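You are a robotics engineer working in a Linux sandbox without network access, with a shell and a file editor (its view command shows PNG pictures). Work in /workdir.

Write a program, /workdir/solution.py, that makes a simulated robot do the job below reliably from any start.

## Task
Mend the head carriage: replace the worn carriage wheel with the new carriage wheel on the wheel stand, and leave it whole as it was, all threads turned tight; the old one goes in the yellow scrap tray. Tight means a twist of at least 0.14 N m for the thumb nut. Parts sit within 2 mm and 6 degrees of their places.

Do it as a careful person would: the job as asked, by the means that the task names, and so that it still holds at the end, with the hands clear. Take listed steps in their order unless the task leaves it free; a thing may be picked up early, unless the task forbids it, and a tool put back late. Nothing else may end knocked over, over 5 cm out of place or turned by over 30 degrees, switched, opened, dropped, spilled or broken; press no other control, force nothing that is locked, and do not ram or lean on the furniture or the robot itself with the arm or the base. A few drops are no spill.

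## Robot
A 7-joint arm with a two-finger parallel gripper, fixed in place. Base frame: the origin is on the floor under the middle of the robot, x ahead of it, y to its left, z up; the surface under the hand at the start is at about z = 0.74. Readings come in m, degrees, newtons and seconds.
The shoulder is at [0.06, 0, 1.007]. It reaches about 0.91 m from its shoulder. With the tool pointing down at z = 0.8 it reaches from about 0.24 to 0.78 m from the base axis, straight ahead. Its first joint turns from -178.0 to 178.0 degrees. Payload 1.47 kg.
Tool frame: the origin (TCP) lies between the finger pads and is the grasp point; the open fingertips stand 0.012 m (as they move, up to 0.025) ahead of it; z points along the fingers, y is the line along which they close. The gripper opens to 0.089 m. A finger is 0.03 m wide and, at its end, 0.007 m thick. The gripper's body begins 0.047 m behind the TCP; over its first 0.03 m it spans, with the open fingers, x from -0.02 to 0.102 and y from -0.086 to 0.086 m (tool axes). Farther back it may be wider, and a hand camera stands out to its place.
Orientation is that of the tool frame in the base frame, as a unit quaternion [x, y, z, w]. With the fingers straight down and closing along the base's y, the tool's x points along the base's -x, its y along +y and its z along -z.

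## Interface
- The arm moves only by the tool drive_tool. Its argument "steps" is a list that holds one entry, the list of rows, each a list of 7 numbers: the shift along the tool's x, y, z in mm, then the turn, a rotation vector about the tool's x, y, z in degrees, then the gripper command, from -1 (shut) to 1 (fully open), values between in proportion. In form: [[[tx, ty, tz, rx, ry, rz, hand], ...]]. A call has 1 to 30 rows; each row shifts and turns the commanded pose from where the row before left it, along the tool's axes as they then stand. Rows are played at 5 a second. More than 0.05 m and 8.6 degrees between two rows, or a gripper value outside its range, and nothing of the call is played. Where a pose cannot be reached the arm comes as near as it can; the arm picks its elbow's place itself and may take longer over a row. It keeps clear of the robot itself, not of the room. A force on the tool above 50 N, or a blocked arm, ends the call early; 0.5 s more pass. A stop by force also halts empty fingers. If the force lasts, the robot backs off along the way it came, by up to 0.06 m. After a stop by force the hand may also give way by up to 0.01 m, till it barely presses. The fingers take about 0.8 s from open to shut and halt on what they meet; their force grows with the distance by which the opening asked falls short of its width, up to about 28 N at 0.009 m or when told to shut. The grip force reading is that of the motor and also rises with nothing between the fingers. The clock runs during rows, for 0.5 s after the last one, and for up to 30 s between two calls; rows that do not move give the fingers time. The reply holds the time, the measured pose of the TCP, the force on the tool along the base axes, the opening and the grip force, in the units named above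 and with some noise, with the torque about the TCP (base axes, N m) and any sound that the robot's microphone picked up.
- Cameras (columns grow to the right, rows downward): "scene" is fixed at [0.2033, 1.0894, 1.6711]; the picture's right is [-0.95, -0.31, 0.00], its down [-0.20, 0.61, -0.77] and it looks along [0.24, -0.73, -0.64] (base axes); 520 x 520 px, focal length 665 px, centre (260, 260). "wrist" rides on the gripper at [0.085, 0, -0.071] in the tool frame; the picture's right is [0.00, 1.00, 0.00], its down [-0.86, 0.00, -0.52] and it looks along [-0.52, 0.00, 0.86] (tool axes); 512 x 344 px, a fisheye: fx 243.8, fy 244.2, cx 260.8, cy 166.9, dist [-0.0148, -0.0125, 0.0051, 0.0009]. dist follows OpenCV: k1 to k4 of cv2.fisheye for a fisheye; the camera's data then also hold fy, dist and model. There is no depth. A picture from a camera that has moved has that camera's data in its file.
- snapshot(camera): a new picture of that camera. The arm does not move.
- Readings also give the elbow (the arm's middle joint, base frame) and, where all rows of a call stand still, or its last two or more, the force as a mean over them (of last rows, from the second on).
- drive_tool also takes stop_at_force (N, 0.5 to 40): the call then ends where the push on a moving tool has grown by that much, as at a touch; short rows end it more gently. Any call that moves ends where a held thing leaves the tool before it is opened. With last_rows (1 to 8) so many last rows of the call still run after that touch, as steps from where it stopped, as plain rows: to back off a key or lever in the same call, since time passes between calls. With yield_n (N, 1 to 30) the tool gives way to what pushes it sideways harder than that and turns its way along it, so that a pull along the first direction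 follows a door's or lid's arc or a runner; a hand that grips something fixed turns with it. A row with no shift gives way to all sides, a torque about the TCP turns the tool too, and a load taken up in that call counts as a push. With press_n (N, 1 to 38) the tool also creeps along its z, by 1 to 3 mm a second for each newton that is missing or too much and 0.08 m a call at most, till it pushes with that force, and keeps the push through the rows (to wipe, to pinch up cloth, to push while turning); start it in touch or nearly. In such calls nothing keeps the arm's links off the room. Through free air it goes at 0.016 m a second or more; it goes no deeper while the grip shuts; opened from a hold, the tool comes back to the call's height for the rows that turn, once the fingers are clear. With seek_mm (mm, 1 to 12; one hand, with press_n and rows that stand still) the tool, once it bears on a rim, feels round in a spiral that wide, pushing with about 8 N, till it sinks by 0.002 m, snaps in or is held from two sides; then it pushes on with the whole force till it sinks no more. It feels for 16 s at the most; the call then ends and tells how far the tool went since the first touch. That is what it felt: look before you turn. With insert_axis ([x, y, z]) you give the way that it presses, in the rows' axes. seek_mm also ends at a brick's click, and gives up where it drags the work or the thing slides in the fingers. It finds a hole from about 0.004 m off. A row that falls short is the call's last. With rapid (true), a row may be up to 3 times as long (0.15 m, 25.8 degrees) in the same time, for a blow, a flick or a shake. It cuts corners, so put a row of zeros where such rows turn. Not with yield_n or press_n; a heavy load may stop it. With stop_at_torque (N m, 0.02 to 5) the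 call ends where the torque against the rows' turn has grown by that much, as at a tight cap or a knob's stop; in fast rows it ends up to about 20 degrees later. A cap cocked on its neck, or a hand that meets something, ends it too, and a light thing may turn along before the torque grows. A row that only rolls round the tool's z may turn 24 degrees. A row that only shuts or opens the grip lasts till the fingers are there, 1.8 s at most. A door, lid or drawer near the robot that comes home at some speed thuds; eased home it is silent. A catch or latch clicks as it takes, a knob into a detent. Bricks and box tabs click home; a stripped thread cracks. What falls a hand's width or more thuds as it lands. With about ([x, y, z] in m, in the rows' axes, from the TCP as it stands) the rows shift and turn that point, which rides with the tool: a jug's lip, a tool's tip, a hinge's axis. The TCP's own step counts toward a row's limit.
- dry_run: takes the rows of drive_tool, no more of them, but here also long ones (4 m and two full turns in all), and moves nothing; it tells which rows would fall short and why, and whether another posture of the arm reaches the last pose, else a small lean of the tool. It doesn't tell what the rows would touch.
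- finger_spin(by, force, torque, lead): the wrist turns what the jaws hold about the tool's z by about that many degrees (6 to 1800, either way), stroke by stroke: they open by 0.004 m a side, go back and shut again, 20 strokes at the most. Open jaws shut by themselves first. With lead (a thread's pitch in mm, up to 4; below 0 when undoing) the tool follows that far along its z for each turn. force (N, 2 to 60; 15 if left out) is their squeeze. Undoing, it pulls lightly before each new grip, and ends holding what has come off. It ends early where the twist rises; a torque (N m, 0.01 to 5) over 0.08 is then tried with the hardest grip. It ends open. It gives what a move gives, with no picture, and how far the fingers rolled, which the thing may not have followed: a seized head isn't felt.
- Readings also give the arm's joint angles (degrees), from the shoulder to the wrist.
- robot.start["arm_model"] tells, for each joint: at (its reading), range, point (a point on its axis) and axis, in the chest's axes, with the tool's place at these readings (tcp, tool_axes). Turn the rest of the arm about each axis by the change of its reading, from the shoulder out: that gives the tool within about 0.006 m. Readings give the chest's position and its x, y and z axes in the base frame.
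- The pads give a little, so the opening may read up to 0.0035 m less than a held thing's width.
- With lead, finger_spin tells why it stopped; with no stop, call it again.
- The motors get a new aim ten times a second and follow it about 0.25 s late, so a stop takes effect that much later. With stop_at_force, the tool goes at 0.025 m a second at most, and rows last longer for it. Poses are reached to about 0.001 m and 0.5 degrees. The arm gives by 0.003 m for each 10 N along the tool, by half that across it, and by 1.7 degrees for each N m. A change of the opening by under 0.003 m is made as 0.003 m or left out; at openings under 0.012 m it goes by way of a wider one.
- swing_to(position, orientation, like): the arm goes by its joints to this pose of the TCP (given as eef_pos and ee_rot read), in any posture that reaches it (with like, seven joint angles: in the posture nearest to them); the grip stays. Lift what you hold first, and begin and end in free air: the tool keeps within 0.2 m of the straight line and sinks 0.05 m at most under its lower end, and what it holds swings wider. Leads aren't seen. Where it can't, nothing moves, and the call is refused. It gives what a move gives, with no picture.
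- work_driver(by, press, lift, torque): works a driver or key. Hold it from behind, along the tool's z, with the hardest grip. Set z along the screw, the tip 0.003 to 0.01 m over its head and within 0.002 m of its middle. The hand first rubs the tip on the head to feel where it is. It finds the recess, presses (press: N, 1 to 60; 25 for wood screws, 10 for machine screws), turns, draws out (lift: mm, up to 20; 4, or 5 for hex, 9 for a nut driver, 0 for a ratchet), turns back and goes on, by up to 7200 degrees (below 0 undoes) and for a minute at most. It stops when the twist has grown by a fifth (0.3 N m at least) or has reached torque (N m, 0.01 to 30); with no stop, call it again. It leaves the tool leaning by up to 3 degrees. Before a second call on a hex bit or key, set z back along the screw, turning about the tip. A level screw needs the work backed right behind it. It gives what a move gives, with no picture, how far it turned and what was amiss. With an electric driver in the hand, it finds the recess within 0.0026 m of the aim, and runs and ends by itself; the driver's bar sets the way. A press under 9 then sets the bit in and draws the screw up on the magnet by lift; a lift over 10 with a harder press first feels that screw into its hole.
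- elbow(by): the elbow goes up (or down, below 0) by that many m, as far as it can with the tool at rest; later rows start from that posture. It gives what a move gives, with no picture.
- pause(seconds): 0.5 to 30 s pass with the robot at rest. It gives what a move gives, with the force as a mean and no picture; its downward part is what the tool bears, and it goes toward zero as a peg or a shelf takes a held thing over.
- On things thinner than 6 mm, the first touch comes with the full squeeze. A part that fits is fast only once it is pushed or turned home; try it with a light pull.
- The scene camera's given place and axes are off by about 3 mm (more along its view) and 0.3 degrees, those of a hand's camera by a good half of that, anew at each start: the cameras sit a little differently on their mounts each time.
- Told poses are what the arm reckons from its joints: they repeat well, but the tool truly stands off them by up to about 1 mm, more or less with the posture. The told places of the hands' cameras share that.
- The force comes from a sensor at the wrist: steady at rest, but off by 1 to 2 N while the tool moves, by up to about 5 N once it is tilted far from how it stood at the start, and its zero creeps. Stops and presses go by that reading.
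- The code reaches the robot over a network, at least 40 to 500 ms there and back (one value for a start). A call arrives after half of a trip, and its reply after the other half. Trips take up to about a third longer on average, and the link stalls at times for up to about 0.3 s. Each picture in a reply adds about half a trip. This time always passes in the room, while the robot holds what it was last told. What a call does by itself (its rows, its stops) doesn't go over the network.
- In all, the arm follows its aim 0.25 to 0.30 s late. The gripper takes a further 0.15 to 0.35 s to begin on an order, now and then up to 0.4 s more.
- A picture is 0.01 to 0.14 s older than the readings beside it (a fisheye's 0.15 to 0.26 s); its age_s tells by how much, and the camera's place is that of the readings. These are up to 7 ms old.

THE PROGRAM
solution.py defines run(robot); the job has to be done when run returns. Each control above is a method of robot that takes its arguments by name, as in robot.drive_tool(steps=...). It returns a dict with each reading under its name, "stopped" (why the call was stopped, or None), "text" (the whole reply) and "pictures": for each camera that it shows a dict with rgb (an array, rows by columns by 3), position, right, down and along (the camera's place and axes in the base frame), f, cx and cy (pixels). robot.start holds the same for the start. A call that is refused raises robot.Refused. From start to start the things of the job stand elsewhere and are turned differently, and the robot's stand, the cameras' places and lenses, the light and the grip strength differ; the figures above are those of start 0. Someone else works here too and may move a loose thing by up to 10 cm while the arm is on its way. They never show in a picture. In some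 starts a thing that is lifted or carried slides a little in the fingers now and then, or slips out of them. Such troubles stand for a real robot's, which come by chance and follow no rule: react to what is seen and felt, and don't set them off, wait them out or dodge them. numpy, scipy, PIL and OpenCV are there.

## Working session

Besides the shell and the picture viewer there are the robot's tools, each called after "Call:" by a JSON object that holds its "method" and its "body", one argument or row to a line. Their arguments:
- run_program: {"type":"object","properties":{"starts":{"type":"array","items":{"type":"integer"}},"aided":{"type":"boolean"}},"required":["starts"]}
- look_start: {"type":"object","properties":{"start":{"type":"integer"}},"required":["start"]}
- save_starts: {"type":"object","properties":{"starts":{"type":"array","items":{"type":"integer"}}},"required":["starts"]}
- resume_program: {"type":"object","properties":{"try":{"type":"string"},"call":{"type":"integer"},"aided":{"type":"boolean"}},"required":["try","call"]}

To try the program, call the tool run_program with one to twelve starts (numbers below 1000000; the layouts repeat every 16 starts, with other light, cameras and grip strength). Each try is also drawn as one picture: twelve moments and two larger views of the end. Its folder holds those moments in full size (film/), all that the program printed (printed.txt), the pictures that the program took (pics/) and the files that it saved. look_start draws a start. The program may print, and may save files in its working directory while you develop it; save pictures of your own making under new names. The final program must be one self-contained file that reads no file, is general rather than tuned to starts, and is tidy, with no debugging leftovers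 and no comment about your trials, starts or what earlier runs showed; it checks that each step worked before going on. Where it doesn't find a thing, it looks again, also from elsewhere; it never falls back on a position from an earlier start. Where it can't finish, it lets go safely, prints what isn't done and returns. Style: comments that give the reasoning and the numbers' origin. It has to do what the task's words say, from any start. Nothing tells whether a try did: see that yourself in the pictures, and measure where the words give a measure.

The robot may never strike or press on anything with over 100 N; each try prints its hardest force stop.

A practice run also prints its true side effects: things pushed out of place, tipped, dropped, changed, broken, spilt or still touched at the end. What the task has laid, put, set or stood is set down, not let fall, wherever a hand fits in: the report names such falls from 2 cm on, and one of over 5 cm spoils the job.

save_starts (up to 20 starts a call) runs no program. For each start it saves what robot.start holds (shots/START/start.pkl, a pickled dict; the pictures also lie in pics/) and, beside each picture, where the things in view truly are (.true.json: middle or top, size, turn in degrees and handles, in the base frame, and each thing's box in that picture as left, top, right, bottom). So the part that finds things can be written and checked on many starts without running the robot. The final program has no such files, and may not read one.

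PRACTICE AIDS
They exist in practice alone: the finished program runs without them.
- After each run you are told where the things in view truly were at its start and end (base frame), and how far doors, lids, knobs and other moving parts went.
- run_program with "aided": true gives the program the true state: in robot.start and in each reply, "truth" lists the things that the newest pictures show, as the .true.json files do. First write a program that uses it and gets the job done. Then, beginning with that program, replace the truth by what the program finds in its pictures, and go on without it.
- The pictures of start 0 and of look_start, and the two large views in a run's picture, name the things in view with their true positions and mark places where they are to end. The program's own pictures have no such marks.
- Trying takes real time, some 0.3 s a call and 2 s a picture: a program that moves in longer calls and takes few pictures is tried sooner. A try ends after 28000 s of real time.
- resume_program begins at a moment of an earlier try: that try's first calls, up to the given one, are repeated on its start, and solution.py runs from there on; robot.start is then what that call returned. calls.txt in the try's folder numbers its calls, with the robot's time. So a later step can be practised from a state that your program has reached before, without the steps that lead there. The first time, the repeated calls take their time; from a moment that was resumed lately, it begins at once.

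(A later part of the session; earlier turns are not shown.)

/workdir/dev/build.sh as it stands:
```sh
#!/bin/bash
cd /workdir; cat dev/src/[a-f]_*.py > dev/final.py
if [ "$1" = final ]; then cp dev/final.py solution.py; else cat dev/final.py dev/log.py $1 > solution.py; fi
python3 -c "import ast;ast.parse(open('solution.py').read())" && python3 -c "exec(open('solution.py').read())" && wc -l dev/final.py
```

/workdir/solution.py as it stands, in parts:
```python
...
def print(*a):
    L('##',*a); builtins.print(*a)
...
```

Call:
{"method": "run_program", "body": {
  "starts": [2006,3008,3010,3011,3015,3023],
  "aided": true
}}

```text
start 2006: the program ran to its end; ended at 1448 s after 630 calls; force stops 0; side effects: none; picture: runs/029_start2006/film.png
truly, at the start (base frame, m): carriage wheel middle [0.666, 0.066, 0.759], turned -90.0 degrees; carriage wheel middle [0.666, 0.01, 0.759], turned -90.0 degrees; carriage wheel middle [0.628, -0.079, 0.757], turned -65.0 degrees; front plate middle [0.636, 0.038, 0.778], turned -90.0 degrees; thumb nut middle [0.666, 0.066, 0.78], turned -90.0 degrees; thumb nut middle [0.666, 0.01, 0.78], turned -90.0 degrees; thumb nut middle [0.605, 0.038, 0.78], turned -90.0 degrees; worn carriage wheel middle [0.605, 0.038, 0.759], turned -90.0 degrees; yellow scrap tray top [0.645, 0.268, 0.744], turned -90.0 degrees; blue stepper driver middle [0.608, -0.295, 0.755], turned -90.0 degrees; gold stepper driver middle [0.608, -0.245, 0.755], turned -90.0 degrees; gold stepper driver middle [0.66, -0.295, 0.755], turned -90.0 degrees; blue stepper driver middle [0.66, -0.245, 0.755], turned -90.0 degrees; antistatic mat middle [0.66, -0.27, 0.742], turned -90.0 degrees; blue stepper driver middle [0.712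, -0.295, 0.755], turned -90.0 degrees; wheel stand middle [0.628, -0.079, 0.748], turned -65.0 degrees
truly, at the end (base frame, m): carriage wheel middle [0.666, 0.066, 0.759], turned -90.0 degrees; carriage wheel middle [0.606, 0.038, 0.759], turned -26.0 degrees; front plate middle [0.636, 0.038, 0.778], turned -90.0 degrees; thumb nut middle [0.666, 0.066, 0.781], turned -135.0 degrees; thumb nut middle [0.666, 0.01, 0.781], turned -115.0 degrees; thumb nut middle [0.605, 0.038, 0.781], turned -106.0 degrees; worn carriage wheel middle [0.646, 0.273, 0.749], turned -65.0 degrees; yellow scrap tray top [0.645, 0.268, 0.744], turned -90.0 degrees; scrap tray middle [0.645, 0.268, 0.752], turned -90.0 degrees; carriage leaflet middle [0.941, 0.021, 0.873], turned -103.0 degrees; wheel stand middle [0.628, -0.079, 0.748], turned -65.0 degrees
Trying again: the part slipped out of the fingers.
Thumb nut 3 holds 0.23 N m.
Trying again: the thumb nut has slid in the fingers.
Thumb nut 2 holds 0.22 N m.
Thumb nut 1 holds 0.21 N m.
The new wheel is in, the carriage is whole and tight, the worn wheel is in the tray.

start 3008: the program ran to its end; ended at 1603 s after 572 calls; force stops 0; side effects: none; picture: runs/029_start3008/film.png
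truly, at the start (base frame, m): carriage wheel middle [0.566, 0.166, 0.759], turned -90.0 degrees; carriage wheel middle [0.566, 0.11, 0.759], turned -90.0 degrees; carriage wheel middle [0.403, -0.022, 0.757], turned -59.0 degrees; front plate middle [0.536, 0.138, 0.778], turned -90.0 degrees; thumb nut middle [0.566, 0.166, 0.78], turned -90.0 degrees; thumb nut middle [0.566, 0.11, 0.78], turned -90.0 degrees; thumb nut middle [0.505, 0.138, 0.78], turned -90.0 degrees; worn carriage wheel middle [0.505, 0.138, 0.759], turned -90.0 degrees; yellow scrap tray top [0.545, 0.368, 0.744], turned -90.0 degrees; blue stepper driver middle [0.508, -0.195, 0.755], turned -90.0 degrees; gold stepper driver middle [0.508, -0.145, 0.755], turned -90.0 degrees; gold stepper driver middle [0.56, -0.195, 0.755], turned -90.0 degrees; blue stepper driver middle [0.56, -0.145, 0.755], turned -90.0 degrees; antistatic mat middle [0.56, -0.17, 0.742], turned -90.0 degrees; blue stepper driver middle [0.612, -0.195, 0.755], turned -90.0 degrees; wheel stand middle [0.403, -0.022, 0.748], turned -59.0 degrees
truly, at the end (base frame, m): carriage wheel middle [0.566, 0.166, 0.759], turned -90.0 degrees; carriage wheel middle [0.566, 0.11, 0.759], turned -90.0 degrees; carriage wheel middle [0.506, 0.138, 0.759], turned -29.0 degrees; front plate middle [0.535, 0.138, 0.778], turned -90.0 degrees; thumb nut middle [0.566, 0.166, 0.781], turned -133.0 degrees; thumb nut middle [0.566, 0.11, 0.781], turned -96.0 degrees; thumb nut middle [0.505, 0.138, 0.781], turned -115.0 degrees; worn carriage wheel middle [0.545, 0.374, 0.749], turned -72.0 degrees; yellow scrap tray top [0.545, 0.368, 0.744], turned -90.0 degrees; scrap tray middle [0.545, 0.368, 0.752], turned -90.0 degrees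; carriage leaflet middle [0.885, 0.215, 0.873], turned -97.0 degrees
Thumb nut 3 holds 0.23 N m.
Thumb nut 2 holds 0.25 N m.
Thumb nut 1 holds 0.21 N m.
The new wheel is in, the carriage is whole and tight, the worn wheel is in the tray.

start 3010: the program ran to its end; ended at 1671 s after 609 calls; force stops 0; side effects: none; picture: runs/029_start3010/film.png
truly, at the start (base frame, m): carriage wheel middle [0.766, 0.016, 0.759], turned -90.0 degrees; carriage wheel middle [0.619, -0.117, 0.757], turned -107.0 degrees; front plate middle [0.736, -0.012, 0.778], turned -90.0 degrees; thumb nut middle [0.766, 0.016, 0.78], turned -90.0 degrees; thumb nut middle [0.766, -0.04, 0.78], turned -90.0 degrees; thumb nut middle [0.705, -0.012, 0.78], turned -90.0 degrees; worn carriage wheel middle [0.705, -0.012, 0.759], turned -90.0 degrees; yellow scrap tray top [0.745, 0.218, 0.744], turned -90.0 degrees; gold stepper driver middle [0.708, -0.295, 0.755], turned -90.0 degrees; blue stepper driver middle [0.708, -0.345, 0.755], turned -90.0 degrees; wheel stand middle [0.619, -0.117, 0.748], turned -107.0 degrees; blue stepper driver middle [0.76, -0.295, 0.755], turned -90.0 degrees; gold stepper driver middle [0.76, -0.345, 0.755], turned -90.0 degrees; antistatic mat middle [0.76, -0.32, 0.742], turned -90.0 degrees
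truly, at the end (base frame, m): carriage wheel middle [0.766, 0.016, 0.759], turned -90.0 degrees; carriage wheel middle [0.706, -0.012, 0.759], turned -75.0 degrees; front plate middle [0.736, -0.012, 0.778], turned -90.0 degrees; thumb nut middle [0.766, 0.016, 0.781], turned -147.0 degrees; thumb nut middle [0.766, -0.04, 0.781], turned -105.0 degrees; thumb nut middle [0.705, -0.012, 0.781], turned -118.0 degrees; worn carriage wheel middle [0.746, 0.221, 0.749], turned -72.0 degrees; yellow scrap tray top [0.745, 0.218, 0.744], turned -90.0 degrees; scrap tray middle [0.745, 0.218, 0.752], turned -90.0 degrees; carriage leaflet middle [1.015, 0.026, 0.873], turned -81.0 degrees; wheel stand middle [0.619, -0.117, 0.748], turned -107.0 degrees
Trying again: the part slipped out of the fingers.
Thumb nut 3 holds 0.21 N m.
Trying again: the thumb nut has slid in the fingers.
Thumb nut 2 holds 0.22 N m.
Thumb nut 1 holds 0.21 N m.
The new wheel is in, the carriage is whole and tight, the worn wheel is in the tray.

start 3011: the program ran to its end; ended at 1365 s after 579 calls; force stops 0; side effects: none; picture: runs/029_start3011/film.png
truly, at the start (base frame, m): carriage wheel middle [0.716, 0.166, 0.759], turned -90.0 degrees; carriage wheel middle [0.7, 0.017, 0.757], turned -103.0 degrees; front plate middle [0.686, 0.138, 0.778], turned -90.0 degrees; thumb nut middle [0.716, 0.166, 0.78], turned -90.0 degrees; thumb nut middle [0.716, 0.11, 0.78], turned -90.0 degrees; thumb nut middle [0.655, 0.138, 0.78], turned -90.0 degrees; worn carriage wheel middle [0.655, 0.138, 0.759], turned -90.0 degrees; yellow scrap tray top [0.695, 0.368, 0.744], turned -90.0 degrees; wheel stand middle [0.7, 0.017, 0.748], turned -103.0 degrees; gold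 stepper driver middle [0.658, -0.145, 0.755], turned -90.0 degrees; blue stepper driver middle [0.658, -0.195, 0.755], turned -90.0 degrees; blue stepper driver middle [0.71, -0.145, 0.755], turned -90.0 degrees; antistatic mat middle [0.71, -0.17, 0.742], turned -90.0 degrees; gold stepper driver middle [0.71, -0.195, 0.755], turned -90.0 degrees; blue stepper driver middle [0.762, -0.195, 0.755], turned -90.0 degrees
truly, at the end (base frame, m): carriage wheel middle [0.716, 0.166, 0.759], turned -90.0 degrees; carriage wheel middle [0.655, 0.138, 0.759], turned -83.0 degrees; front plate middle [0.686, 0.138, 0.778], turned -90.0 degrees; thumb nut middle [0.716, 0.166, 0.781], turned -149.0 degrees; thumb nut middle [0.716, 0.11, 0.781], turned -126.0 degrees; thumb nut middle [0.655, 0.138, 0.781], turned -111.0 degrees; worn carriage wheel middle [0.695, 0.37, 0.749], turned -71.0 degrees; yellow scrap tray top [0.695, 0.368, 0.744], turned -90.0 degrees; scrap tray middle [0.695, 0.368, 0.752], turned -90.0 degrees; carriage leaflet middle [0.906, 0.215, 0.873], turned -83.0 degrees; wheel stand middle [0.7, 0.017, 0.748], turned -103.0 degrees
Thumb nut 3 holds 0.21 N m.
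Thumb nut 2 holds 0.21 N m.
Thumb nut 1 holds 0.21 N m.
The new wheel is in, the carriage is whole and tight, the worn wheel is in the tray.

start 3015: the program ran to its end; ended at 1679 s after 594 calls; force stops 0; side effects: none; picture: runs/029_start3015/film.png
truly, at the start (base frame, m): carriage wheel middle [0.716, 0.166, 0.759], turned -90.0 degrees; carriage wheel middle [0.628, -0.023, 0.757], turned -113.0 degrees; front plate middle [0.686, 0.138, 0.778], turned -90.0 degrees; thumb nut middle [0.716, 0.166, 0.78], turned -90.0 degrees; thumb nut middle [0.716, 0.11, 0.78], turned -90.0 degrees; thumb nut middle [0.655, 0.138, 0.78], turned -90.0 degrees; worn carriage wheel middle [0.655, 0.138, 0.759], turned -90.0 degrees; yellow scrap tray top [0.695, 0.368, 0.744], turned -90.0 degrees; wheel stand middle [0.628, -0.023, 0.748], turned -113.0 degrees
truly, at the end (base frame, m): carriage wheel middle [0.716, 0.166, 0.759], turned -90.0 degrees; carriage wheel middle [0.656, 0.138, 0.759], turned -82.0 degrees; front plate middle [0.686, 0.138, 0.778], turned -90.0 degrees; thumb nut middle [0.716, 0.166, 0.781], turned -116.0 degrees; thumb nut middle [0.716, 0.11, 0.781], turned -101.0 degrees; thumb nut middle [0.655, 0.138, 0.78], turned -120.0 degrees; worn carriage wheel middle [0.695, 0.372, 0.749], turned -71.0 degrees; yellow scrap tray top [0.695, 0.368, 0.744], turned -90.0 degrees; scrap tray middle [0.695, 0.368, 0.752], turned -90.0 degrees; carriage leaflet middle [0.927, 0.226, 0.873], turned -76.0 degrees; wheel stand middle [0.628, -0.023, 0.748], turned -113.0 degrees
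Thumb nut 3 holds 0.24 N m.
Thumb nut 2 holds 0.22 N m.
Thumb nut 1 holds 0.22 N m.
The new wheel is in, the carriage is whole and tight, the worn wheel is in the tray.

start 3023: the program ran to its end; ended at 1412 s after 590 calls; force stops 0; side effects: none; picture: runs/029_start3023/film.png
truly, at the start (base frame, m): carriage wheel middle [0.616, 0.11, 0.759], turned -90.0 degrees; carriage wheel middle [0.647, -0.045, 0.757], turned -128.0 degrees; front plate middle [0.586, 0.138, 0.778], turned -90.0 degrees; thumb nut middle [0.616, 0.166, 0.78], turned -90.0 degrees; thumb nut middle [0.616, 0.11, 0.78], turned -90.0 degrees; thumb nut middle [0.555, 0.138, 0.78], turned -90.0 degrees; worn carriage wheel middle [0.555, 0.138, 0.759], turned -90.0 degrees; yellow scrap tray top [0.607, 0.266, 0.744], turned -71.0 degrees; gold stepper driver middle [0.558, -0.145, 0.755], turned -90.0 degrees; blue stepper driver middle [0.558, -0.195, 0.755], turned -90.0 degrees; blue stepper driver middle [0.61, -0.145, 0.755], turned -90.0 degrees; gold stepper driver middle [0.61, -0.195, 0.755], turned -90.0 degrees; wheel stand middle [0.647, -0.045, 0.748], turned -128.0 degrees; antistatic mat middle [0.61, -0.17, 0.742], turned -90.0 degrees; blue stepper driver middle [0.662, -0.195, 0.755], turned -90.0 degrees
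truly, at the end (base frame, m): carriage wheel middle [0.616, 0.11, 0.759], turned -90.0 degrees; carriage wheel middle [0.556, 0.138, 0.759], turned -98.0 degrees; front plate middle [0.586, 0.138, 0.778], turned -90.0 degrees; thumb nut middle [0.616, 0.166, 0.781], turned -140.0 degrees; thumb nut middle [0.616, 0.11, 0.781], turned -104.0 degrees; thumb nut middle [0.555, 0.138, 0.781], turned -118.0 degrees; worn carriage wheel middle [0.609, 0.266, 0.749], turned -84.0 degrees; yellow scrap tray top [0.607, 0.266, 0.744], turned -71.0 degrees; scrap tray middle [0.607, 0.266, 0.752], turned -71.0 degrees; carriage leaflet middle [0.901, 0.144, 0.873], turned -88.0 degrees; wheel stand middle [0.647, -0.045, 0.748], turned -128.0 degrees
Trying again: the part slipped out of the fingers.
Thumb nut 3 holds 0.21 N m.
Trying again: the part slipped out of the fingers.
Thumb nut 2 holds 0.22 N m.
Thumb nut 1 holds 0.22 N m.
The new wheel is in, the carriage is whole and tight, the worn wheel is in the tray.
```

```bash
cd /workdir; python3 - <<'E'
import re,glob,numpy as np
for f in sorted(glob.glob('runs/029_*/log.txt')):
    L=open(f).read().split('\n'); mx=0; catch=[]; tw=[]; cur=None
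    for i,l in enumerate(L):
        m=re.search(r'F \[([^\]]*)\] Tz (\S+)',l)
        if m:
            F=np.array(eval('['+m.group(1)+']')); mx=max(mx,np.linalg.norm(F))
            if 'drive10' in l and "'stop_at_torque': 0.1}" in l: catch.append(round(float(np.hypot(*F[:2])),1))
            if cur is not None: cur.append(float(m.group(2)))
        if l.startswith('> tighten'): cur=[]
        if l.startswith('< tighten'): tw.append(cur[-5:-1]); cur=None
    print(f[5:19],'max|F| %.1f'%mx,'side force at catch',catch,'last twists',tw)
E
grep -h "dry " runs/029_*/log.txt | cut -c1-70 | sort | uniq -c | sort -rn | head -5
dev/build.sh final; cp solution.py dev/final_v2.py; md5sum solution.py; python3 -m pyflakes solution.py 2>&1 | head
```

```text
029_start2006/ max|F| 9.1 side force at catch [4.1, 4.1, 3.0] last twists [[-0.11, 0.21, 0.22, 0.23], [-0.04, 0.23, 0.22, 0.25], [0.16, 0.17, 0.24, 0.23]]
029_start3008/ max|F| 8.9 side force at catch [3.7, 3.3, 3.0] last twists [[0.17, 0.22, 0.2, 0.23], [-0.13, 0.24, 0.23, 0.24], [-0.14, 0.17, 0.19, 0.22]]
029_start3010/ max|F| 8.8 side force at catch [1.5, 2.9, 1.4] last twists [[0.19, 0.22, 0.22, 0.22], [0.2, 0.21, 0.21, 0.23], [0.22, 0.18, 0.24, 0.25]]
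029_start3011/ max|F| 7.0 side force at catch [3.3, 2.8, 2.2] last twists [[0.18, 0.21, 0.21, 0.22], [0.21, 0.21, 0.24, 0.24], [-0.09, 0.21, 0.23, 0.26]]
029_start3015/ max|F| 7.8 side force at catch [1.0, 2.8, 0.9] last twists [[0.17, 0.2, 0.22, 0.28], [0.18, 0.17, 0.2, 0.23], [-0.05, 0.24, 0.19, 0.21]]
029_start3023/ max|F| 8.3 side force at catch [1.1, 0.9, 1.3] last twists [[0.17, 0.22, 0.25, 0.26], [0.17, 0.24, 0.24, 0.25], [0.19, 0.25, 0.21, 0.26]]
      3       dry row 1, 2 (row 1: the arm is stretched; short by 0.018 m and 
      2       dry row 1, 2 (row 1: the arm is stretched; short by 0.021 m and 
      1       dry row 3, 4 (row 3: the arm is stretched; short by 0.02 m and 9
      1       dry row 3, 4 (row 3: the arm is stretched; short by 0.018 m and 
      1       dry row 2, 3 (row 2: the arm is stretched; short by 0.02 m and 7
1380 dev/final.py
c2b422679002b591b93868d616ed85eb  solution.py
python3.13: No module named pyflakes
```

Call:
{"method": "run_program", "body": {
  "starts": [4012,4013,4014,4015,4016,4017,4018,4019,4020,4021,4022,4023]
}}

```text
start 4012: the program ran to its end; ended at 1431 s after 598 calls; force stops 0; side effects: none; picture: runs/030_start4012/film.png
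truly, at the start (base frame, m): carriage wheel middle [0.666, 0.016, 0.759], turned -90.0 degrees; carriage wheel middle [0.666, -0.04, 0.759], turned -90.0 degrees; carriage wheel middle [0.632, -0.226, 0.757], turned -97.0 degrees; front plate middle [0.636, -0.012, 0.778], turned -90.0 degrees; thumb nut middle [0.666, 0.016, 0.78], turned -90.0 degrees; thumb nut middle [0.666, -0.04, 0.78], turned -90.0 degrees; thumb nut middle [0.605, -0.012, 0.78], turned -90.0 degrees; worn carriage wheel middle [0.605, -0.012, 0.759], turned -90.0 degrees; yellow scrap tray top [0.645, 0.218, 0.744], turned -90.0 degrees; scrap tray middle [0.645, 0.218, 0.752], turned -90.0 degrees
truly, at the end (base frame, m): carriage wheel middle [0.666, 0.016, 0.759], turned -90.0 degrees; carriage wheel middle [0.666, -0.04, 0.759], turned -90.0 degrees; carriage wheel middle [0.605, -0.012, 0.759], turned -47.0 degrees; front plate middle [0.636, -0.012, 0.778], turned -90.0 degrees; thumb nut middle [0.666, 0.016, 0.781], turned -109.0 degrees; thumb nut middle [0.666, -0.04, 0.781], turned -82.0 degrees; thumb nut middle [0.605, -0.012, 0.781], turned -107.0 degrees; worn carriage wheel middle [0.644, 0.22, 0.749], turned -70.0 degrees; yellow scrap tray top [0.645, 0.218, 0.744], turned -90.0 degrees; scrap tray middle [0.645, 0.218, 0.752], turned -90.0 degrees; carriage leaflet middle [0.887, 0.07, 0.873], turned -82.0 degrees
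Trying again: the thumb nut is no longer where it was.
Thumb nut 3 holds 0.21 N m.
Thumb nut 2 holds 0.21 N m.
Thumb nut 1 holds 0.22 N m.
The new wheel is in, the carriage is whole and tight, the worn wheel is in the tray.

start 4013: the program ran to its end; ended at 1495 s after 581 calls; force stops 0; side effects: none; picture: runs/030_start4013/film.png
truly, at the start (base frame, m): carriage wheel middle [0.716, 0.066, 0.759], turned -90.0 degrees; carriage wheel middle [0.753, -0.1, 0.757], turned -108.0 degrees; front plate middle [0.686, 0.038, 0.778], turned -90.0 degrees; thumb nut middle [0.716, 0.066, 0.78], turned -90.0 degrees; thumb nut middle [0.716, 0.01, 0.78], turned -90.0 degrees; thumb nut middle [0.655, 0.038, 0.78], turned -90.0 degrees; worn carriage wheel middle [0.655, 0.038, 0.759], turned -90.0 degrees; yellow scrap tray top [0.695, 0.268, 0.744], turned -90.0 degrees
truly, at the end (base frame, m): carriage wheel middle [0.716, 0.066, 0.759], turned -90.0 degrees; carriage wheel middle [0.655, 0.038, 0.759], turned -58.0 degrees; front plate middle [0.686, 0.038, 0.778], turned -90.0 degrees; thumb nut middle [0.716, 0.066, 0.781], turned -134.0 degrees; thumb nut middle [0.716, 0.01, 0.781], turned -97.0 degrees; thumb nut middle [0.655, 0.038, 0.781], turned -100.0 degrees; worn carriage wheel middle [0.693, 0.27, 0.749], turned -67.0 degrees; yellow scrap tray top [0.695, 0.268, 0.744], turned -90.0 degrees; scrap tray middle [0.695, 0.268, 0.752], turned -90.0 degrees; carriage leaflet middle [0.967, 0.019, 0.873], turned -96.0 degrees; wheel stand middle [0.753, -0.1, 0.748], turned -108.0 degrees
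Thumb nut 3 holds 0.26 N m.
Thumb nut 2 holds 0.21 N m.
Thumb nut 1 holds 0.22 N m.
The new wheel is in, the carriage is whole and tight, the worn wheel is in the tray.

start 4014: the program ran to its end; ended at 1442 s after 569 calls; force stops 0; side effects: none; picture: runs/030_start4014/film.png
truly, at the start (base frame, m): carriage wheel middle [0.616, 0.166, 0.759], turned -90.0 degrees; carriage wheel middle [0.599, -0.047, 0.757], turned -109.0 degrees; front plate middle [0.586, 0.138, 0.778], turned -90.0 degrees; thumb nut middle [0.616, 0.166, 0.78], turned -90.0 degrees; thumb nut middle [0.616, 0.11, 0.78], turned -90.0 degrees; thumb nut middle [0.555, 0.138, 0.78], turned -90.0 degrees; worn carriage wheel middle [0.555, 0.138, 0.759], turned -90.0 degrees; yellow scrap tray top [0.595, 0.368, 0.744], turned -90.0 degrees; wheel stand middle [0.599, -0.047, 0.748], turned -109.0 degrees; gold stepper driver middle [0.558, -0.145, 0.755], turned -90.0 degrees; blue stepper driver middle [0.61, -0.145, 0.755], turned -90.0 degrees; blue stepper driver middle [0.558, -0.195, 0.755], turned -90.0 degrees; antistatic mat middle [0.61, -0.17, 0.742], turned -90.0 degrees; gold stepper driver middle [0.61, -0.195, 0.755], turned -90.0 degrees; blue stepper driver middle [0.662, -0.195, 0.755], turned -90.0 degrees
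truly, at the end (base frame, m): carriage wheel middle [0.616, 0.166, 0.759], turned -90.0 degrees; carriage wheel middle [0.556, 0.138, 0.759], turned -78.0 degrees; front plate middle [0.586, 0.138, 0.778], turned -90.0 degrees; thumb nut middle [0.616, 0.166, 0.78], turned -105.0 degrees; thumb nut middle [0.616, 0.11, 0.781], turned -110.0 degrees; thumb nut middle [0.555, 0.138, 0.781], turned -117.0 degrees; worn carriage wheel middle [0.595, 0.37, 0.749], turned -72.0 degrees; yellow scrap tray top [0.595, 0.368, 0.744], turned -90.0 degrees; scrap tray middle [0.595, 0.368, 0.752], turned -90.0 degrees; carriage leaflet middle [0.922, 0.231, 0.873], turned -99.0 degrees
Thumb nut 3 holds 0.22 N m.
Thumb nut 2 holds 0.34 N m.
Thumb nut 1 holds 0.21 N m.
The new wheel is in, the carriage is whole and tight, the worn wheel is in the tray.

start 4015: the program ran to its end; ended at 1506 s after 654 calls; force stops 0; side effects: none; picture: runs/030_start4015/film.png
truly, at the start (base frame, m): carriage wheel middle [0.616, 0.166, 0.759], turned -90.0 degrees; carriage wheel middle [0.616, 0.11, 0.759], turned -90.0 degrees; carriage wheel middle [0.647, -0.045, 0.757], turned -128.0 degrees; front plate middle [0.586, 0.138, 0.778], turned -90.0 degrees; thumb nut middle [0.616, 0.166, 0.78], turned -90.0 degrees; thumb nut middle [0.616, 0.11, 0.78], turned -90.0 degrees; thumb nut middle [0.555, 0.138, 0.78], turned -90.0 degrees; worn carriage wheel middle [0.555, 0.138, 0.759], turned -90.0 degrees; yellow scrap tray top [0.607, 0.266, 0.744], turned -71.0 degrees; scrap tray middle [0.607, 0.266, 0.752], turned -71.0 degrees
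truly, at the end (base frame, m): carriage wheel middle [0.616, 0.166, 0.759], turned -90.0 degrees; carriage wheel middle [0.616, 0.11, 0.759], turned -90.0 degrees; carriage wheel middle [0.555, 0.138, 0.759], turned -98.0 degrees; front plate middle [0.586, 0.138, 0.778], turned -90.0 degrees; thumb nut middle [0.616, 0.166, 0.781], turned -133.0 degrees; thumb nut middle [0.616, 0.11, 0.781], turned -120.0 degrees; thumb nut middle [0.555, 0.138, 0.78], turned -124.0 degrees; worn carriage wheel middle [0.61, 0.268, 0.749], turned -83.0 degrees; yellow scrap tray top [0.611, 0.267, 0.744], turned -71.0 degrees; scrap tray middle [0.611, 0.267, 0.752], turned -71.0 degrees; carriage leaflet middle [0.901, 0.144, 0.873], turned -88.0 degrees; wheel stand middle [0.647, -0.045, 0.748], turned -128.0 degrees
Trying again: the front plate is no longer where it was.
Trying again: the part slipped out of the fingers.
Thumb nut 3 holds 0.24 N m.
Trying again: the thumb nut has slid in the fingers.
Thumb nut 2 holds 0.21 N m.
Thumb nut 1 holds 0.21 N m.
The new wheel is in, the carriage is whole and tight, the worn wheel is in the tray.

start 4016: the program ran to its end; ended at 1375 s after 569 calls; force stops 0; side effects: none; picture: runs/030_start4016/film.png
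truly, at the start (base frame, m): carriage wheel middle [0.566, 0.166, 0.759], turned -90.0 degrees; carriage wheel middle [0.403, -0.022, 0.757], turned -59.0 degrees; front plate middle [0.536, 0.138, 0.778], turned -90.0 degrees; thumb nut middle [0.566, 0.166, 0.78], turned -90.0 degrees; thumb nut middle [0.566, 0.11, 0.78], turned -90.0 degrees; thumb nut middle [0.505, 0.138, 0.78], turned -90.0 degrees; worn carriage wheel middle [0.505, 0.138, 0.759], turned -90.0 degrees; yellow scrap tray top [0.545, 0.368, 0.744], turned -90.0 degrees; wheel stand middle [0.403, -0.022, 0.748], turned -59.0 degrees; gold stepper driver middle [0.508, -0.145, 0.755], turned -90.0 degrees; blue stepper driver middle [0.508, -0.195, 0.755], turned -90.0 degrees; blue stepper driver middle [0.56, -0.145, 0.755], turned -90.0 degrees; gold stepper driver middle [0.56, -0.195, 0.755], turned -90.0 degrees; antistatic mat middle [0.56, -0.17, 0.742], turned -90.0 degrees; blue stepper driver middle [0.612, -0.195, 0.755], turned -90.0 degrees
truly, at the end (base frame, m): carriage wheel middle [0.566, 0.166, 0.759], turned -90.0 degrees; carriage wheel middle [0.566, 0.11, 0.759], turned -90.0 degrees; carriage wheel middle [0.505, 0.138, 0.759], turned -58.0 degrees; front plate middle [0.535, 0.138, 0.778], turned -90.0 degrees; thumb nut middle [0.566, 0.166, 0.78], turned -132.0 degrees; thumb nut middle [0.566, 0.11, 0.78], turned -116.0 degrees; thumb nut middle [0.505, 0.138, 0.781], turned -132.0 degrees; worn carriage wheel middle [0.544, 0.371, 0.749], turned -72.0 degrees; yellow scrap tray top [0.545, 0.368, 0.744], turned -90.0 degrees; scrap tray middle [0.545, 0.368, 0.752], turned -90.0 degrees; carriage leaflet middle [0.885, 0.215, 0.873], turned -97.0 degrees
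Thumb nut 3 holds 0.22 N m.
Thumb nut 2 holds 0.24 N m.
Thumb nut 1 holds 0.22 N m.
The new wheel is in, the carriage is whole and tight, the worn wheel is in the tray.

start 4017: the program ran to its end; ended at 1468 s after 563 calls; force stops 0; side effects: none; picture: runs/030_start4017/film.png
truly, at the start (base frame, m): carriage wheel middle [0.616, 0.116, 0.759], turned -90.0 degrees; carriage wheel middle [0.466, -0.012, 0.757], turned -91.0 degrees; front plate middle [0.586, 0.088, 0.778], turned -90.0 degrees; thumb nut middle [0.616, 0.116, 0.78], turned -90.0 degrees; thumb nut middle [0.616, 0.06, 0.78], turned -90.0 degrees; thumb nut middle [0.555, 0.088, 0.78], turned -90.0 degrees; worn carriage wheel middle [0.555, 0.088, 0.759], turned -90.0 degrees; yellow scrap tray top [0.595, 0.318, 0.744], turned -90.0 degrees; wheel stand middle [0.466, -0.012, 0.748], turned -91.0 degrees; scrap tray middle [0.595, 0.318, 0.752], turned -90.0 degrees; gold stepper driver middle [0.558, -0.195, 0.755], turned -90.0 degrees; blue stepper driver middle [0.61, -0.195, 0.755], turned -90.0 degrees
truly, at the end (base frame, m): carriage wheel middle [0.616, 0.116, 0.759], turned -90.0 degrees; carriage wheel middle [0.556, 0.088, 0.759], turned -61.0 degrees; front plate middle [0.586, 0.088, 0.778], turned -90.0 degrees; thumb nut middle [0.616, 0.116, 0.781], turned -114.0 degrees; thumb nut middle [0.616, 0.06, 0.781], turned -103.0 degrees; thumb nut middle [0.555, 0.088, 0.781], turned -118.0 degrees; worn carriage wheel middle [0.594, 0.322, 0.749], turned -71.0 degrees; yellow scrap tray top [0.595, 0.318, 0.744], turned -90.0 degrees; scrap tray middle [0.595, 0.318, 0.752], turned -90.0 degrees; carriage leaflet middle [0.871, 0.129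, 0.873], turned -77.0 degrees; wheel stand middle [0.466, -0.012, 0.748], turned -91.0 degrees
Thumb nut 3 holds 0.21 N m.
Thumb nut 2 holds 0.22 N m.
Thumb nut 1 holds 0.23 N m.
The new wheel is in, the carriage is whole and tight, the worn wheel is in the tray.

start 4018: the program ran to its end; ended at 1451 s after 608 calls; force stops 0; side effects: none; picture: runs/030_start4018/film.png
truly, at the start (base frame, m): carriage wheel middle [0.766, -0.04, 0.759], turned -90.0 degrees; carriage wheel middle [0.619, -0.117, 0.757], turned -107.0 degrees; front plate middle [0.736, -0.012, 0.778], turned -90.0 degrees; thumb nut middle [0.766, 0.016, 0.78], turned -90.0 degrees; thumb nut middle [0.766, -0.04, 0.78], turned -90.0 degrees; thumb nut middle [0.705, -0.012, 0.78], turned -90.0 degrees; worn carriage wheel middle [0.705, -0.012, 0.759], turned -90.0 degrees; yellow scrap tray top [0.745, 0.218, 0.744], turned -90.0 degrees
truly, at the end (base frame, m): carriage wheel middle [0.766, 0.016, 0.759], turned -90.0 degrees; carriage wheel middle [0.766, -0.04, 0.759], turned -90.0 degrees; carriage wheel middle [0.705, -0.012, 0.759], turned -68.0 degrees; front plate middle [0.736, -0.012, 0.778], turned -90.0 degrees; thumb nut middle [0.766, 0.016, 0.781], turned -137.0 degrees; thumb nut middle [0.766, -0.04, 0.781], turned -94.0 degrees; thumb nut middle [0.705, -0.012, 0.781], turned -105.0 degrees; worn carriage wheel middle [0.746, 0.221, 0.749], turned -86.0 degrees; yellow scrap tray top [0.745, 0.218, 0.744], turned -90.0 degrees; scrap tray middle [0.745, 0.218, 0.752], turned -90.0 degrees; carriage leaflet middle [1.015, 0.026, 0.873], turned -81.0 degrees; wheel stand middle [0.619, -0.117, 0.748], turned -107.0 degrees
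Thumb nut 3 holds 0.24 N m.
Trying again: the thread did not catch.
Thumb nut 2 holds 0.24 N m.
Thumb nut 1 holds 0.21 N m.
The new wheel is in, the carriage is whole and tight, the worn wheel is in the tray.

start 4019: the program ran to its end; ended at 1429 s after 574 calls; force stops 0; side effects: none; picture: runs/030_start4019/film.png
truly, at the start (base frame, m): carriage wheel middle [0.716, 0.166, 0.759], turned -90.0 degrees; carriage wheel middle [0.7, 0.017, 0.757], turned -103.0 degrees; front plate middle [0.686, 0.138, 0.778], turned -90.0 degrees; thumb nut middle [0.716, 0.166, 0.78], turned -90.0 degrees; thumb nut middle [0.716, 0.11, 0.78], turned -90.0 degrees; thumb nut middle [0.655, 0.138, 0.78], turned -90.0 degrees; worn carriage wheel middle [0.655, 0.138, 0.759], turned -90.0 degrees; yellow scrap tray top [0.695, 0.368, 0.744], turned -90.0 degrees; gold stepper driver middle [0.658, -0.145, 0.755], turned -90.0 degrees; blue stepper driver middle [0.658, -0.195, 0.755], turned -90.0 degrees; blue stepper driver middle [0.71, -0.145, 0.755], turned -90.0 degrees; wheel stand middle [0.7, 0.017, 0.748], turned -103.0 degrees; gold stepper driver middle [0.71, -0.195, 0.755], turned -90.0 degrees; antistatic mat middle [0.71, -0.17, 0.742], turned -90.0 degrees; blue stepper driver middle [0.762, -0.195, 0.755], turned -90.0 degrees
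truly, at the end (base frame, m): carriage wheel middle [0.716, 0.166, 0.759], turned -90.0 degrees; carriage wheel middle [0.655, 0.138, 0.759], turned -83.0 degrees; front plate middle [0.686, 0.138, 0.778], turned -90.0 degrees; thumb nut middle [0.716, 0.166, 0.781], turned -133.0 degrees; thumb nut middle [0.716, 0.11, 0.781], turned -100.0 degrees; thumb nut middle [0.655, 0.138, 0.781], turned -137.0 degrees; worn carriage wheel middle [0.695, 0.372, 0.749], turned -71.0 degrees; yellow scrap tray top [0.695, 0.368, 0.744], turned -90.0 degrees; scrap tray middle [0.695, 0.368, 0.752], turned -90.0 degrees; carriage leaflet middle [0.906, 0.215, 0.873], turned -83.0 degrees; wheel stand middle [0.7, 0.017, 0.748], turned -103.0 degrees
Thumb nut 3 holds 0.22 N m.
Thumb nut 2 holds 0.22 N m.
Thumb nut 1 holds 0.21 N m.
The new wheel is in, the carriage is whole and tight, the worn wheel is in the tray.

start 4020: the program ran to its end; ended at 1506 s after 590 calls; force stops 0; side effects: none; picture: runs/030_start4020/film.png
truly, at the start (base frame, m): carriage wheel middle [0.666, 0.066, 0.759], turned -90.0 degrees; carriage wheel middle [0.523, -0.087, 0.757], turned -115.0 degrees; front plate middle [0.636, 0.038, 0.778], turned -90.0 degrees; thumb nut middle [0.666, 0.066, 0.78], turned -90.0 degrees; thumb nut middle [0.666, 0.01, 0.78], turned -90.0 degrees; thumb nut middle [0.605, 0.038, 0.78], turned -90.0 degrees; worn carriage wheel middle [0.605, 0.038, 0.759], turned -90.0 degrees; yellow scrap tray top [0.645, 0.268, 0.744], turned -90.0 degrees; wheel stand middle [0.523, -0.087, 0.748], turned -115.0 degrees; scrap tray middle [0.645, 0.268, 0.752], turned -90.0 degrees; carriage leaflet middle [0.84, 0.051, 0.873],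 turned -92.0 degrees; gold stepper driver middle [0.608, -0.245, 0.755], turned -90.0 degrees; blue stepper driver middle [0.66, -0.245, 0.755], turned -90.0 degrees
truly, at the end (base frame, m): carriage wheel middle [0.666, 0.066, 0.759], turned -90.0 degrees; carriage wheel middle [0.606, 0.038, 0.759], turned -75.0 degrees; front plate middle [0.636, 0.037, 0.778], turned -90.0 degrees; thumb nut middle [0.666, 0.066, 0.781], turned -108.0 degrees; thumb nut middle [0.666, 0.01, 0.781], turned 15.0 degrees; thumb nut middle [0.605, 0.038, 0.781], turned -104.0 degrees; worn carriage wheel middle [0.644, 0.271, 0.749], turned -169.0 degrees; yellow scrap tray top [0.645, 0.268, 0.744], turned -90.0 degrees; scrap tray middle [0.645, 0.268, 0.752], turned -90.0 degrees; carriage leaflet middle [0.84, 0.051, 0.873], turned -92.0 degrees; wheel stand middle [0.523, -0.087, 0.748], turned -115.0 degrees
Trying again: the part slipped out of the fingers.
Thumb nut 3 holds 0.22 N m.
Thumb nut 2 holds 0.21 N m.
Thumb nut 1 holds 0.21 N m.
The new wheel is in, the carriage is whole and tight, the worn wheel is in the tray.

start 4021: the program ran to its end; ended at 1493 s after 586 calls; force stops 0; side effects: none; picture: runs/030_start4021/film.png
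truly, at the start (base frame, m): carriage wheel middle [0.716, 0.06, 0.759], turned -90.0 degrees; carriage wheel middle [0.658, -0.082, 0.757], turned -105.0 degrees; front plate middle [0.686, 0.088, 0.778], turned -90.0 degrees; thumb nut middle [0.716, 0.116, 0.78], turned -90.0 degrees; thumb nut middle [0.716, 0.06, 0.78], turned -90.0 degrees; thumb nut middle [0.655, 0.088, 0.78], turned -90.0 degrees; worn carriage wheel middle [0.655, 0.088, 0.759], turned -90.0 degrees; yellow scrap tray top [0.695, 0.318, 0.744], turned -90.0 degrees
truly, at the end (base frame, m): carriage wheel middle [0.716, 0.116, 0.759], turned -90.0 degrees; carriage wheel middle [0.716, 0.059, 0.759], turned -90.0 degrees; carriage wheel middle [0.655, 0.088, 0.759], turned -65.0 degrees; front plate middle [0.686, 0.087, 0.778], turned -90.0 degrees; thumb nut middle [0.716, 0.116, 0.781], turned -118.0 degrees; thumb nut middle [0.716, 0.06, 0.781], turned -103.0 degrees; thumb nut middle [0.655, 0.088, 0.781], turned -114.0 degrees; worn carriage wheel middle [0.695, 0.322, 0.749], turned -74.0 degrees; yellow scrap tray top [0.695, 0.318, 0.744], turned -90.0 degrees; scrap tray middle [0.695, 0.318, 0.752], turned -90.0 degrees; carriage leaflet middle [0.95, 0.126, 0.873], turned -85.0 degrees; wheel stand middle [0.658, -0.082, 0.748], turned -105.0 degrees
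Thumb nut 3 holds 0.21 N m.
Thumb nut 2 holds 0.22 N m.
Thumb nut 1 holds 0.23 N m.
The new wheel is in, the carriage is whole and tight, the worn wheel is in the tray.

start 4022: the program ran to its end; ended at 1382 s after 566 calls; force stops 0; side effects: none; picture: runs/030_start4022/film.png
truly, at the start (base frame, m): carriage wheel middle [0.666, 0.066, 0.759], turned -90.0 degrees; carriage wheel middle [0.666, 0.01, 0.759], turned -90.0 degrees; carriage wheel middle [0.628, -0.078, 0.757], turned -65.0 degrees; front plate middle [0.636, 0.038, 0.778], turned -90.0 degrees; thumb nut middle [0.666, 0.066, 0.78], turned -90.0 degrees; thumb nut middle [0.666, 0.01, 0.78], turned -90.0 degrees; thumb nut middle [0.605, 0.038, 0.78], turned -90.0 degrees; worn carriage wheel middle [0.605, 0.038, 0.759], turned -90.0 degrees; yellow scrap tray top [0.645, 0.268, 0.744], turned -90.0 degrees; scrap tray middle [0.645, 0.268, 0.752], turned -90.0 degrees
truly, at the end (base frame, m): carriage wheel middle [0.666, 0.066, 0.759], turned -90.0 degrees; carriage wheel middle [0.666, 0.01, 0.759], turned -90.0 degrees; carriage wheel middle [0.606, 0.038, 0.759], turned -25.0 degrees; front plate middle [0.635, 0.038, 0.778], turned -90.0 degrees; thumb nut middle [0.666, 0.066, 0.781], turned -113.0 degrees; thumb nut middle [0.666, 0.01, 0.781], turned -96.0 degrees; thumb nut middle [0.605, 0.038, 0.781], turned -102.0 degrees; worn carriage wheel middle [0.646, 0.271, 0.749], turned -65.0 degrees; yellow scrap tray top [0.645, 0.268, 0.744], turned -90.0 degrees; scrap tray middle [0.645, 0.268, 0.752], turned -90.0 degrees; carriage leaflet middle [0.941, 0.022, 0.873], turned -103.0 degrees; wheel stand middle [0.628, -0.078, 0.748],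 turned -65.0 degrees
Thumb nut 3 holds 0.23 N m.
Thumb nut 2 holds 0.22 N m.
Thumb nut 1 holds 0.23 N m.
The new wheel is in, the carriage is whole and tight, the worn wheel is in the tray.

start 4023: the program ran to its end; ended at 1407 s after 598 calls; force stops 0; side effects: none; picture: runs/030_start4023/film.png
truly, at the start (base frame, m): carriage wheel middle [0.716, 0.11, 0.759], turned -90.0 degrees; carriage wheel middle [0.628, -0.023, 0.757], turned -113.0 degrees; front plate middle [0.686, 0.138, 0.778], turned -90.0 degrees; thumb nut middle [0.716, 0.166, 0.78], turned -90.0 degrees; thumb nut middle [0.716, 0.11, 0.78], turned -90.0 degrees; thumb nut middle [0.655, 0.138, 0.78], turned -90.0 degrees; worn carriage wheel middle [0.655, 0.138, 0.759], turned -90.0 degrees; yellow scrap tray top [0.695, 0.368, 0.744], turned -90.0 degrees; gold stepper driver middle [0.658, -0.145, 0.755], turned -90.0 degrees; blue stepper driver middle [0.658, -0.195, 0.755], turned -90.0 degrees; wheel stand middle [0.628, -0.023, 0.748], turned -113.0 degrees; blue stepper driver middle [0.71, -0.145, 0.755], turned -90.0 degrees; gold stepper driver middle [0.71, -0.195, 0.755], turned -90.0 degrees; antistatic mat middle [0.71, -0.17, 0.742], turned -90.0 degrees; blue stepper driver middle [0.762, -0.195, 0.755], turned -90.0 degrees
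truly, at the end (base frame, m): carriage wheel middle [0.716, 0.166, 0.759], turned -90.0 degrees; carriage wheel middle [0.716, 0.109, 0.759], turned -90.0 degrees; carriage wheel middle [0.655, 0.138, 0.759], turned -83.0 degrees; front plate middle [0.686, 0.138, 0.778], turned -90.0 degrees; thumb nut middle [0.716, 0.166, 0.781], turned -126.0 degrees; thumb nut middle [0.716, 0.11, 0.781], turned -97.0 degrees; thumb nut middle [0.655, 0.138, 0.781], turned -109.0 degrees; worn carriage wheel middle [0.695, 0.371, 0.749], turned -72.0 degrees; yellow scrap tray top [0.695, 0.368, 0.744], turned -90.0 degrees; scrap tray middle [0.695, 0.368, 0.752], turned -90.0 degrees; carriage leaflet middle [0.927, 0.226, 0.873], turned -76.0 degrees; wheel stand middle [0.628, -0.024, 0.748], turned -113.0 degrees
Thumb nut 3 holds 0.22 N m.
Thumb nut 2 holds 0.22 N m.
Thumb nut 1 holds 0.21 N m.
The new wheel is in, the carriage is whole and tight, the worn wheel is in the tray.
```

```bash
cd /workdir; md5sum solution.py dev/final_v2.py runs/030_start4015/solution.py; cat runs/030_start40*/printed.txt | grep -E "Trying|Putting|Stopped" | sort | uniq -c; grep -l "Trying" runs/030_start40*/printed.txt; grep -h "holds" runs/030_start40*/printed.txt | awk '{print $5}' | sort | uniq -c; grep -il "crack" runs/030_start40*/*.txt; ls runs/030_start4015/film; grep -nE "truth|open\(|pickle|start [0-9]" solution.py
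```

```text
c2b422679002b591b93868d616ed85eb  solution.py
c2b422679002b591b93868d616ed85eb  dev/final_v2.py
c2b422679002b591b93868d616ed85eb  runs/030_start4015/solution.py
      1 Trying again: the front plate is no longer where it was.
      2 Trying again: the part slipped out of the fingers.
      1 Trying again: the thread did not catch.
      1 Trying again: the thumb nut has slid in the fingers.
      1 Trying again: the thumb nut is no longer where it was.
runs/030_start4012/printed.txt
runs/030_start4015/printed.txt
runs/030_start4018/printed.txt
runs/030_start4020/printed.txt
     13 0.21
     13 0.22
      4 0.23
      4 0.24
      1 0.26
      1 0.34
00_0s.png
01_41s.png
02_103s.png
03_165s.png
04_238s.png
05_363s.png
06_460s.png
07_653s.png
08_896s.png
09_1112s.png
10_1307s.png
11_1506s.png
```

View /workdir/runs/030_start4015/film.png

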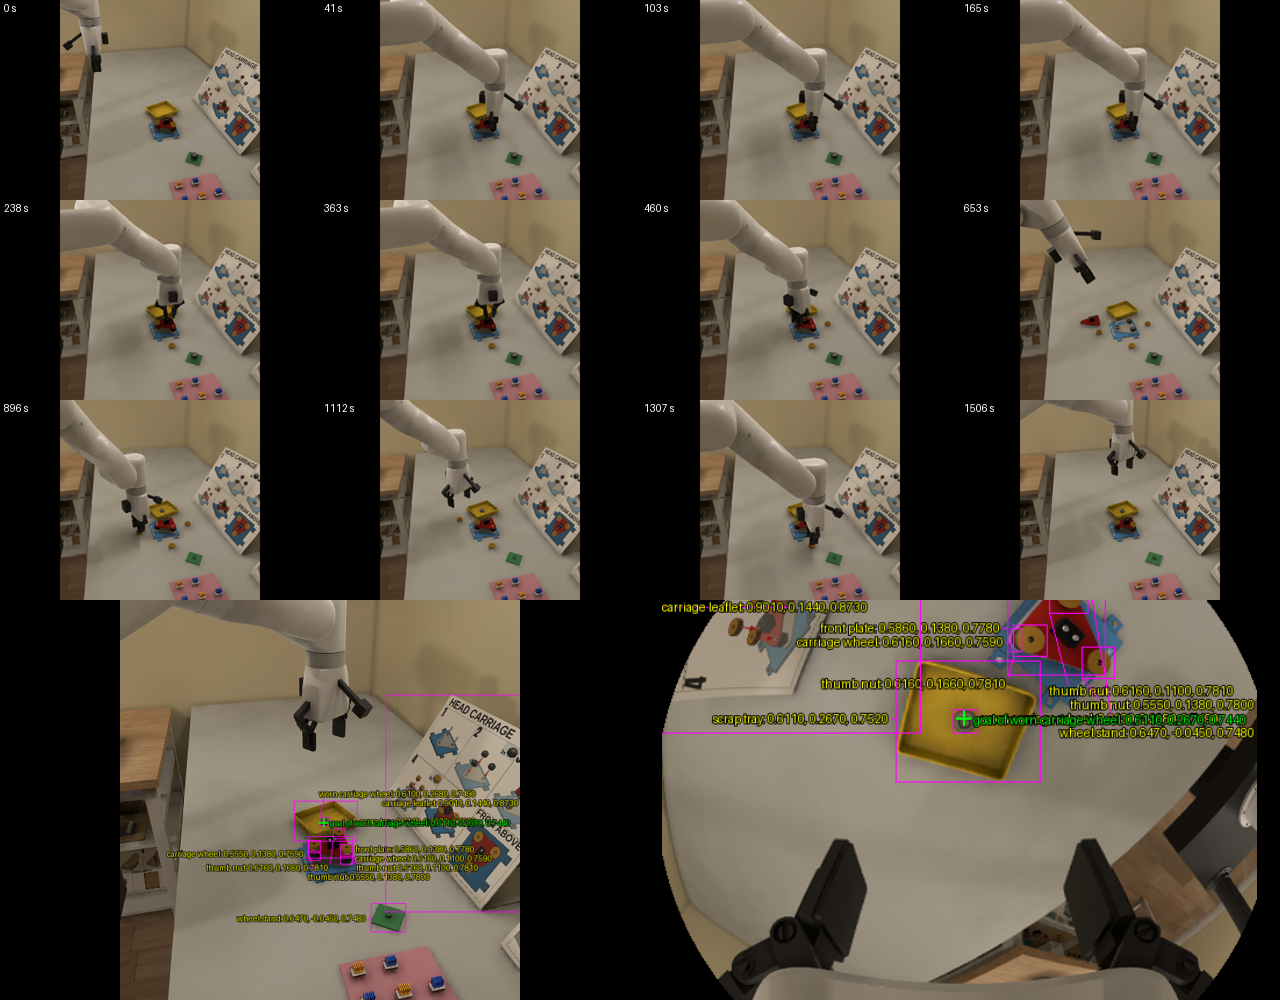

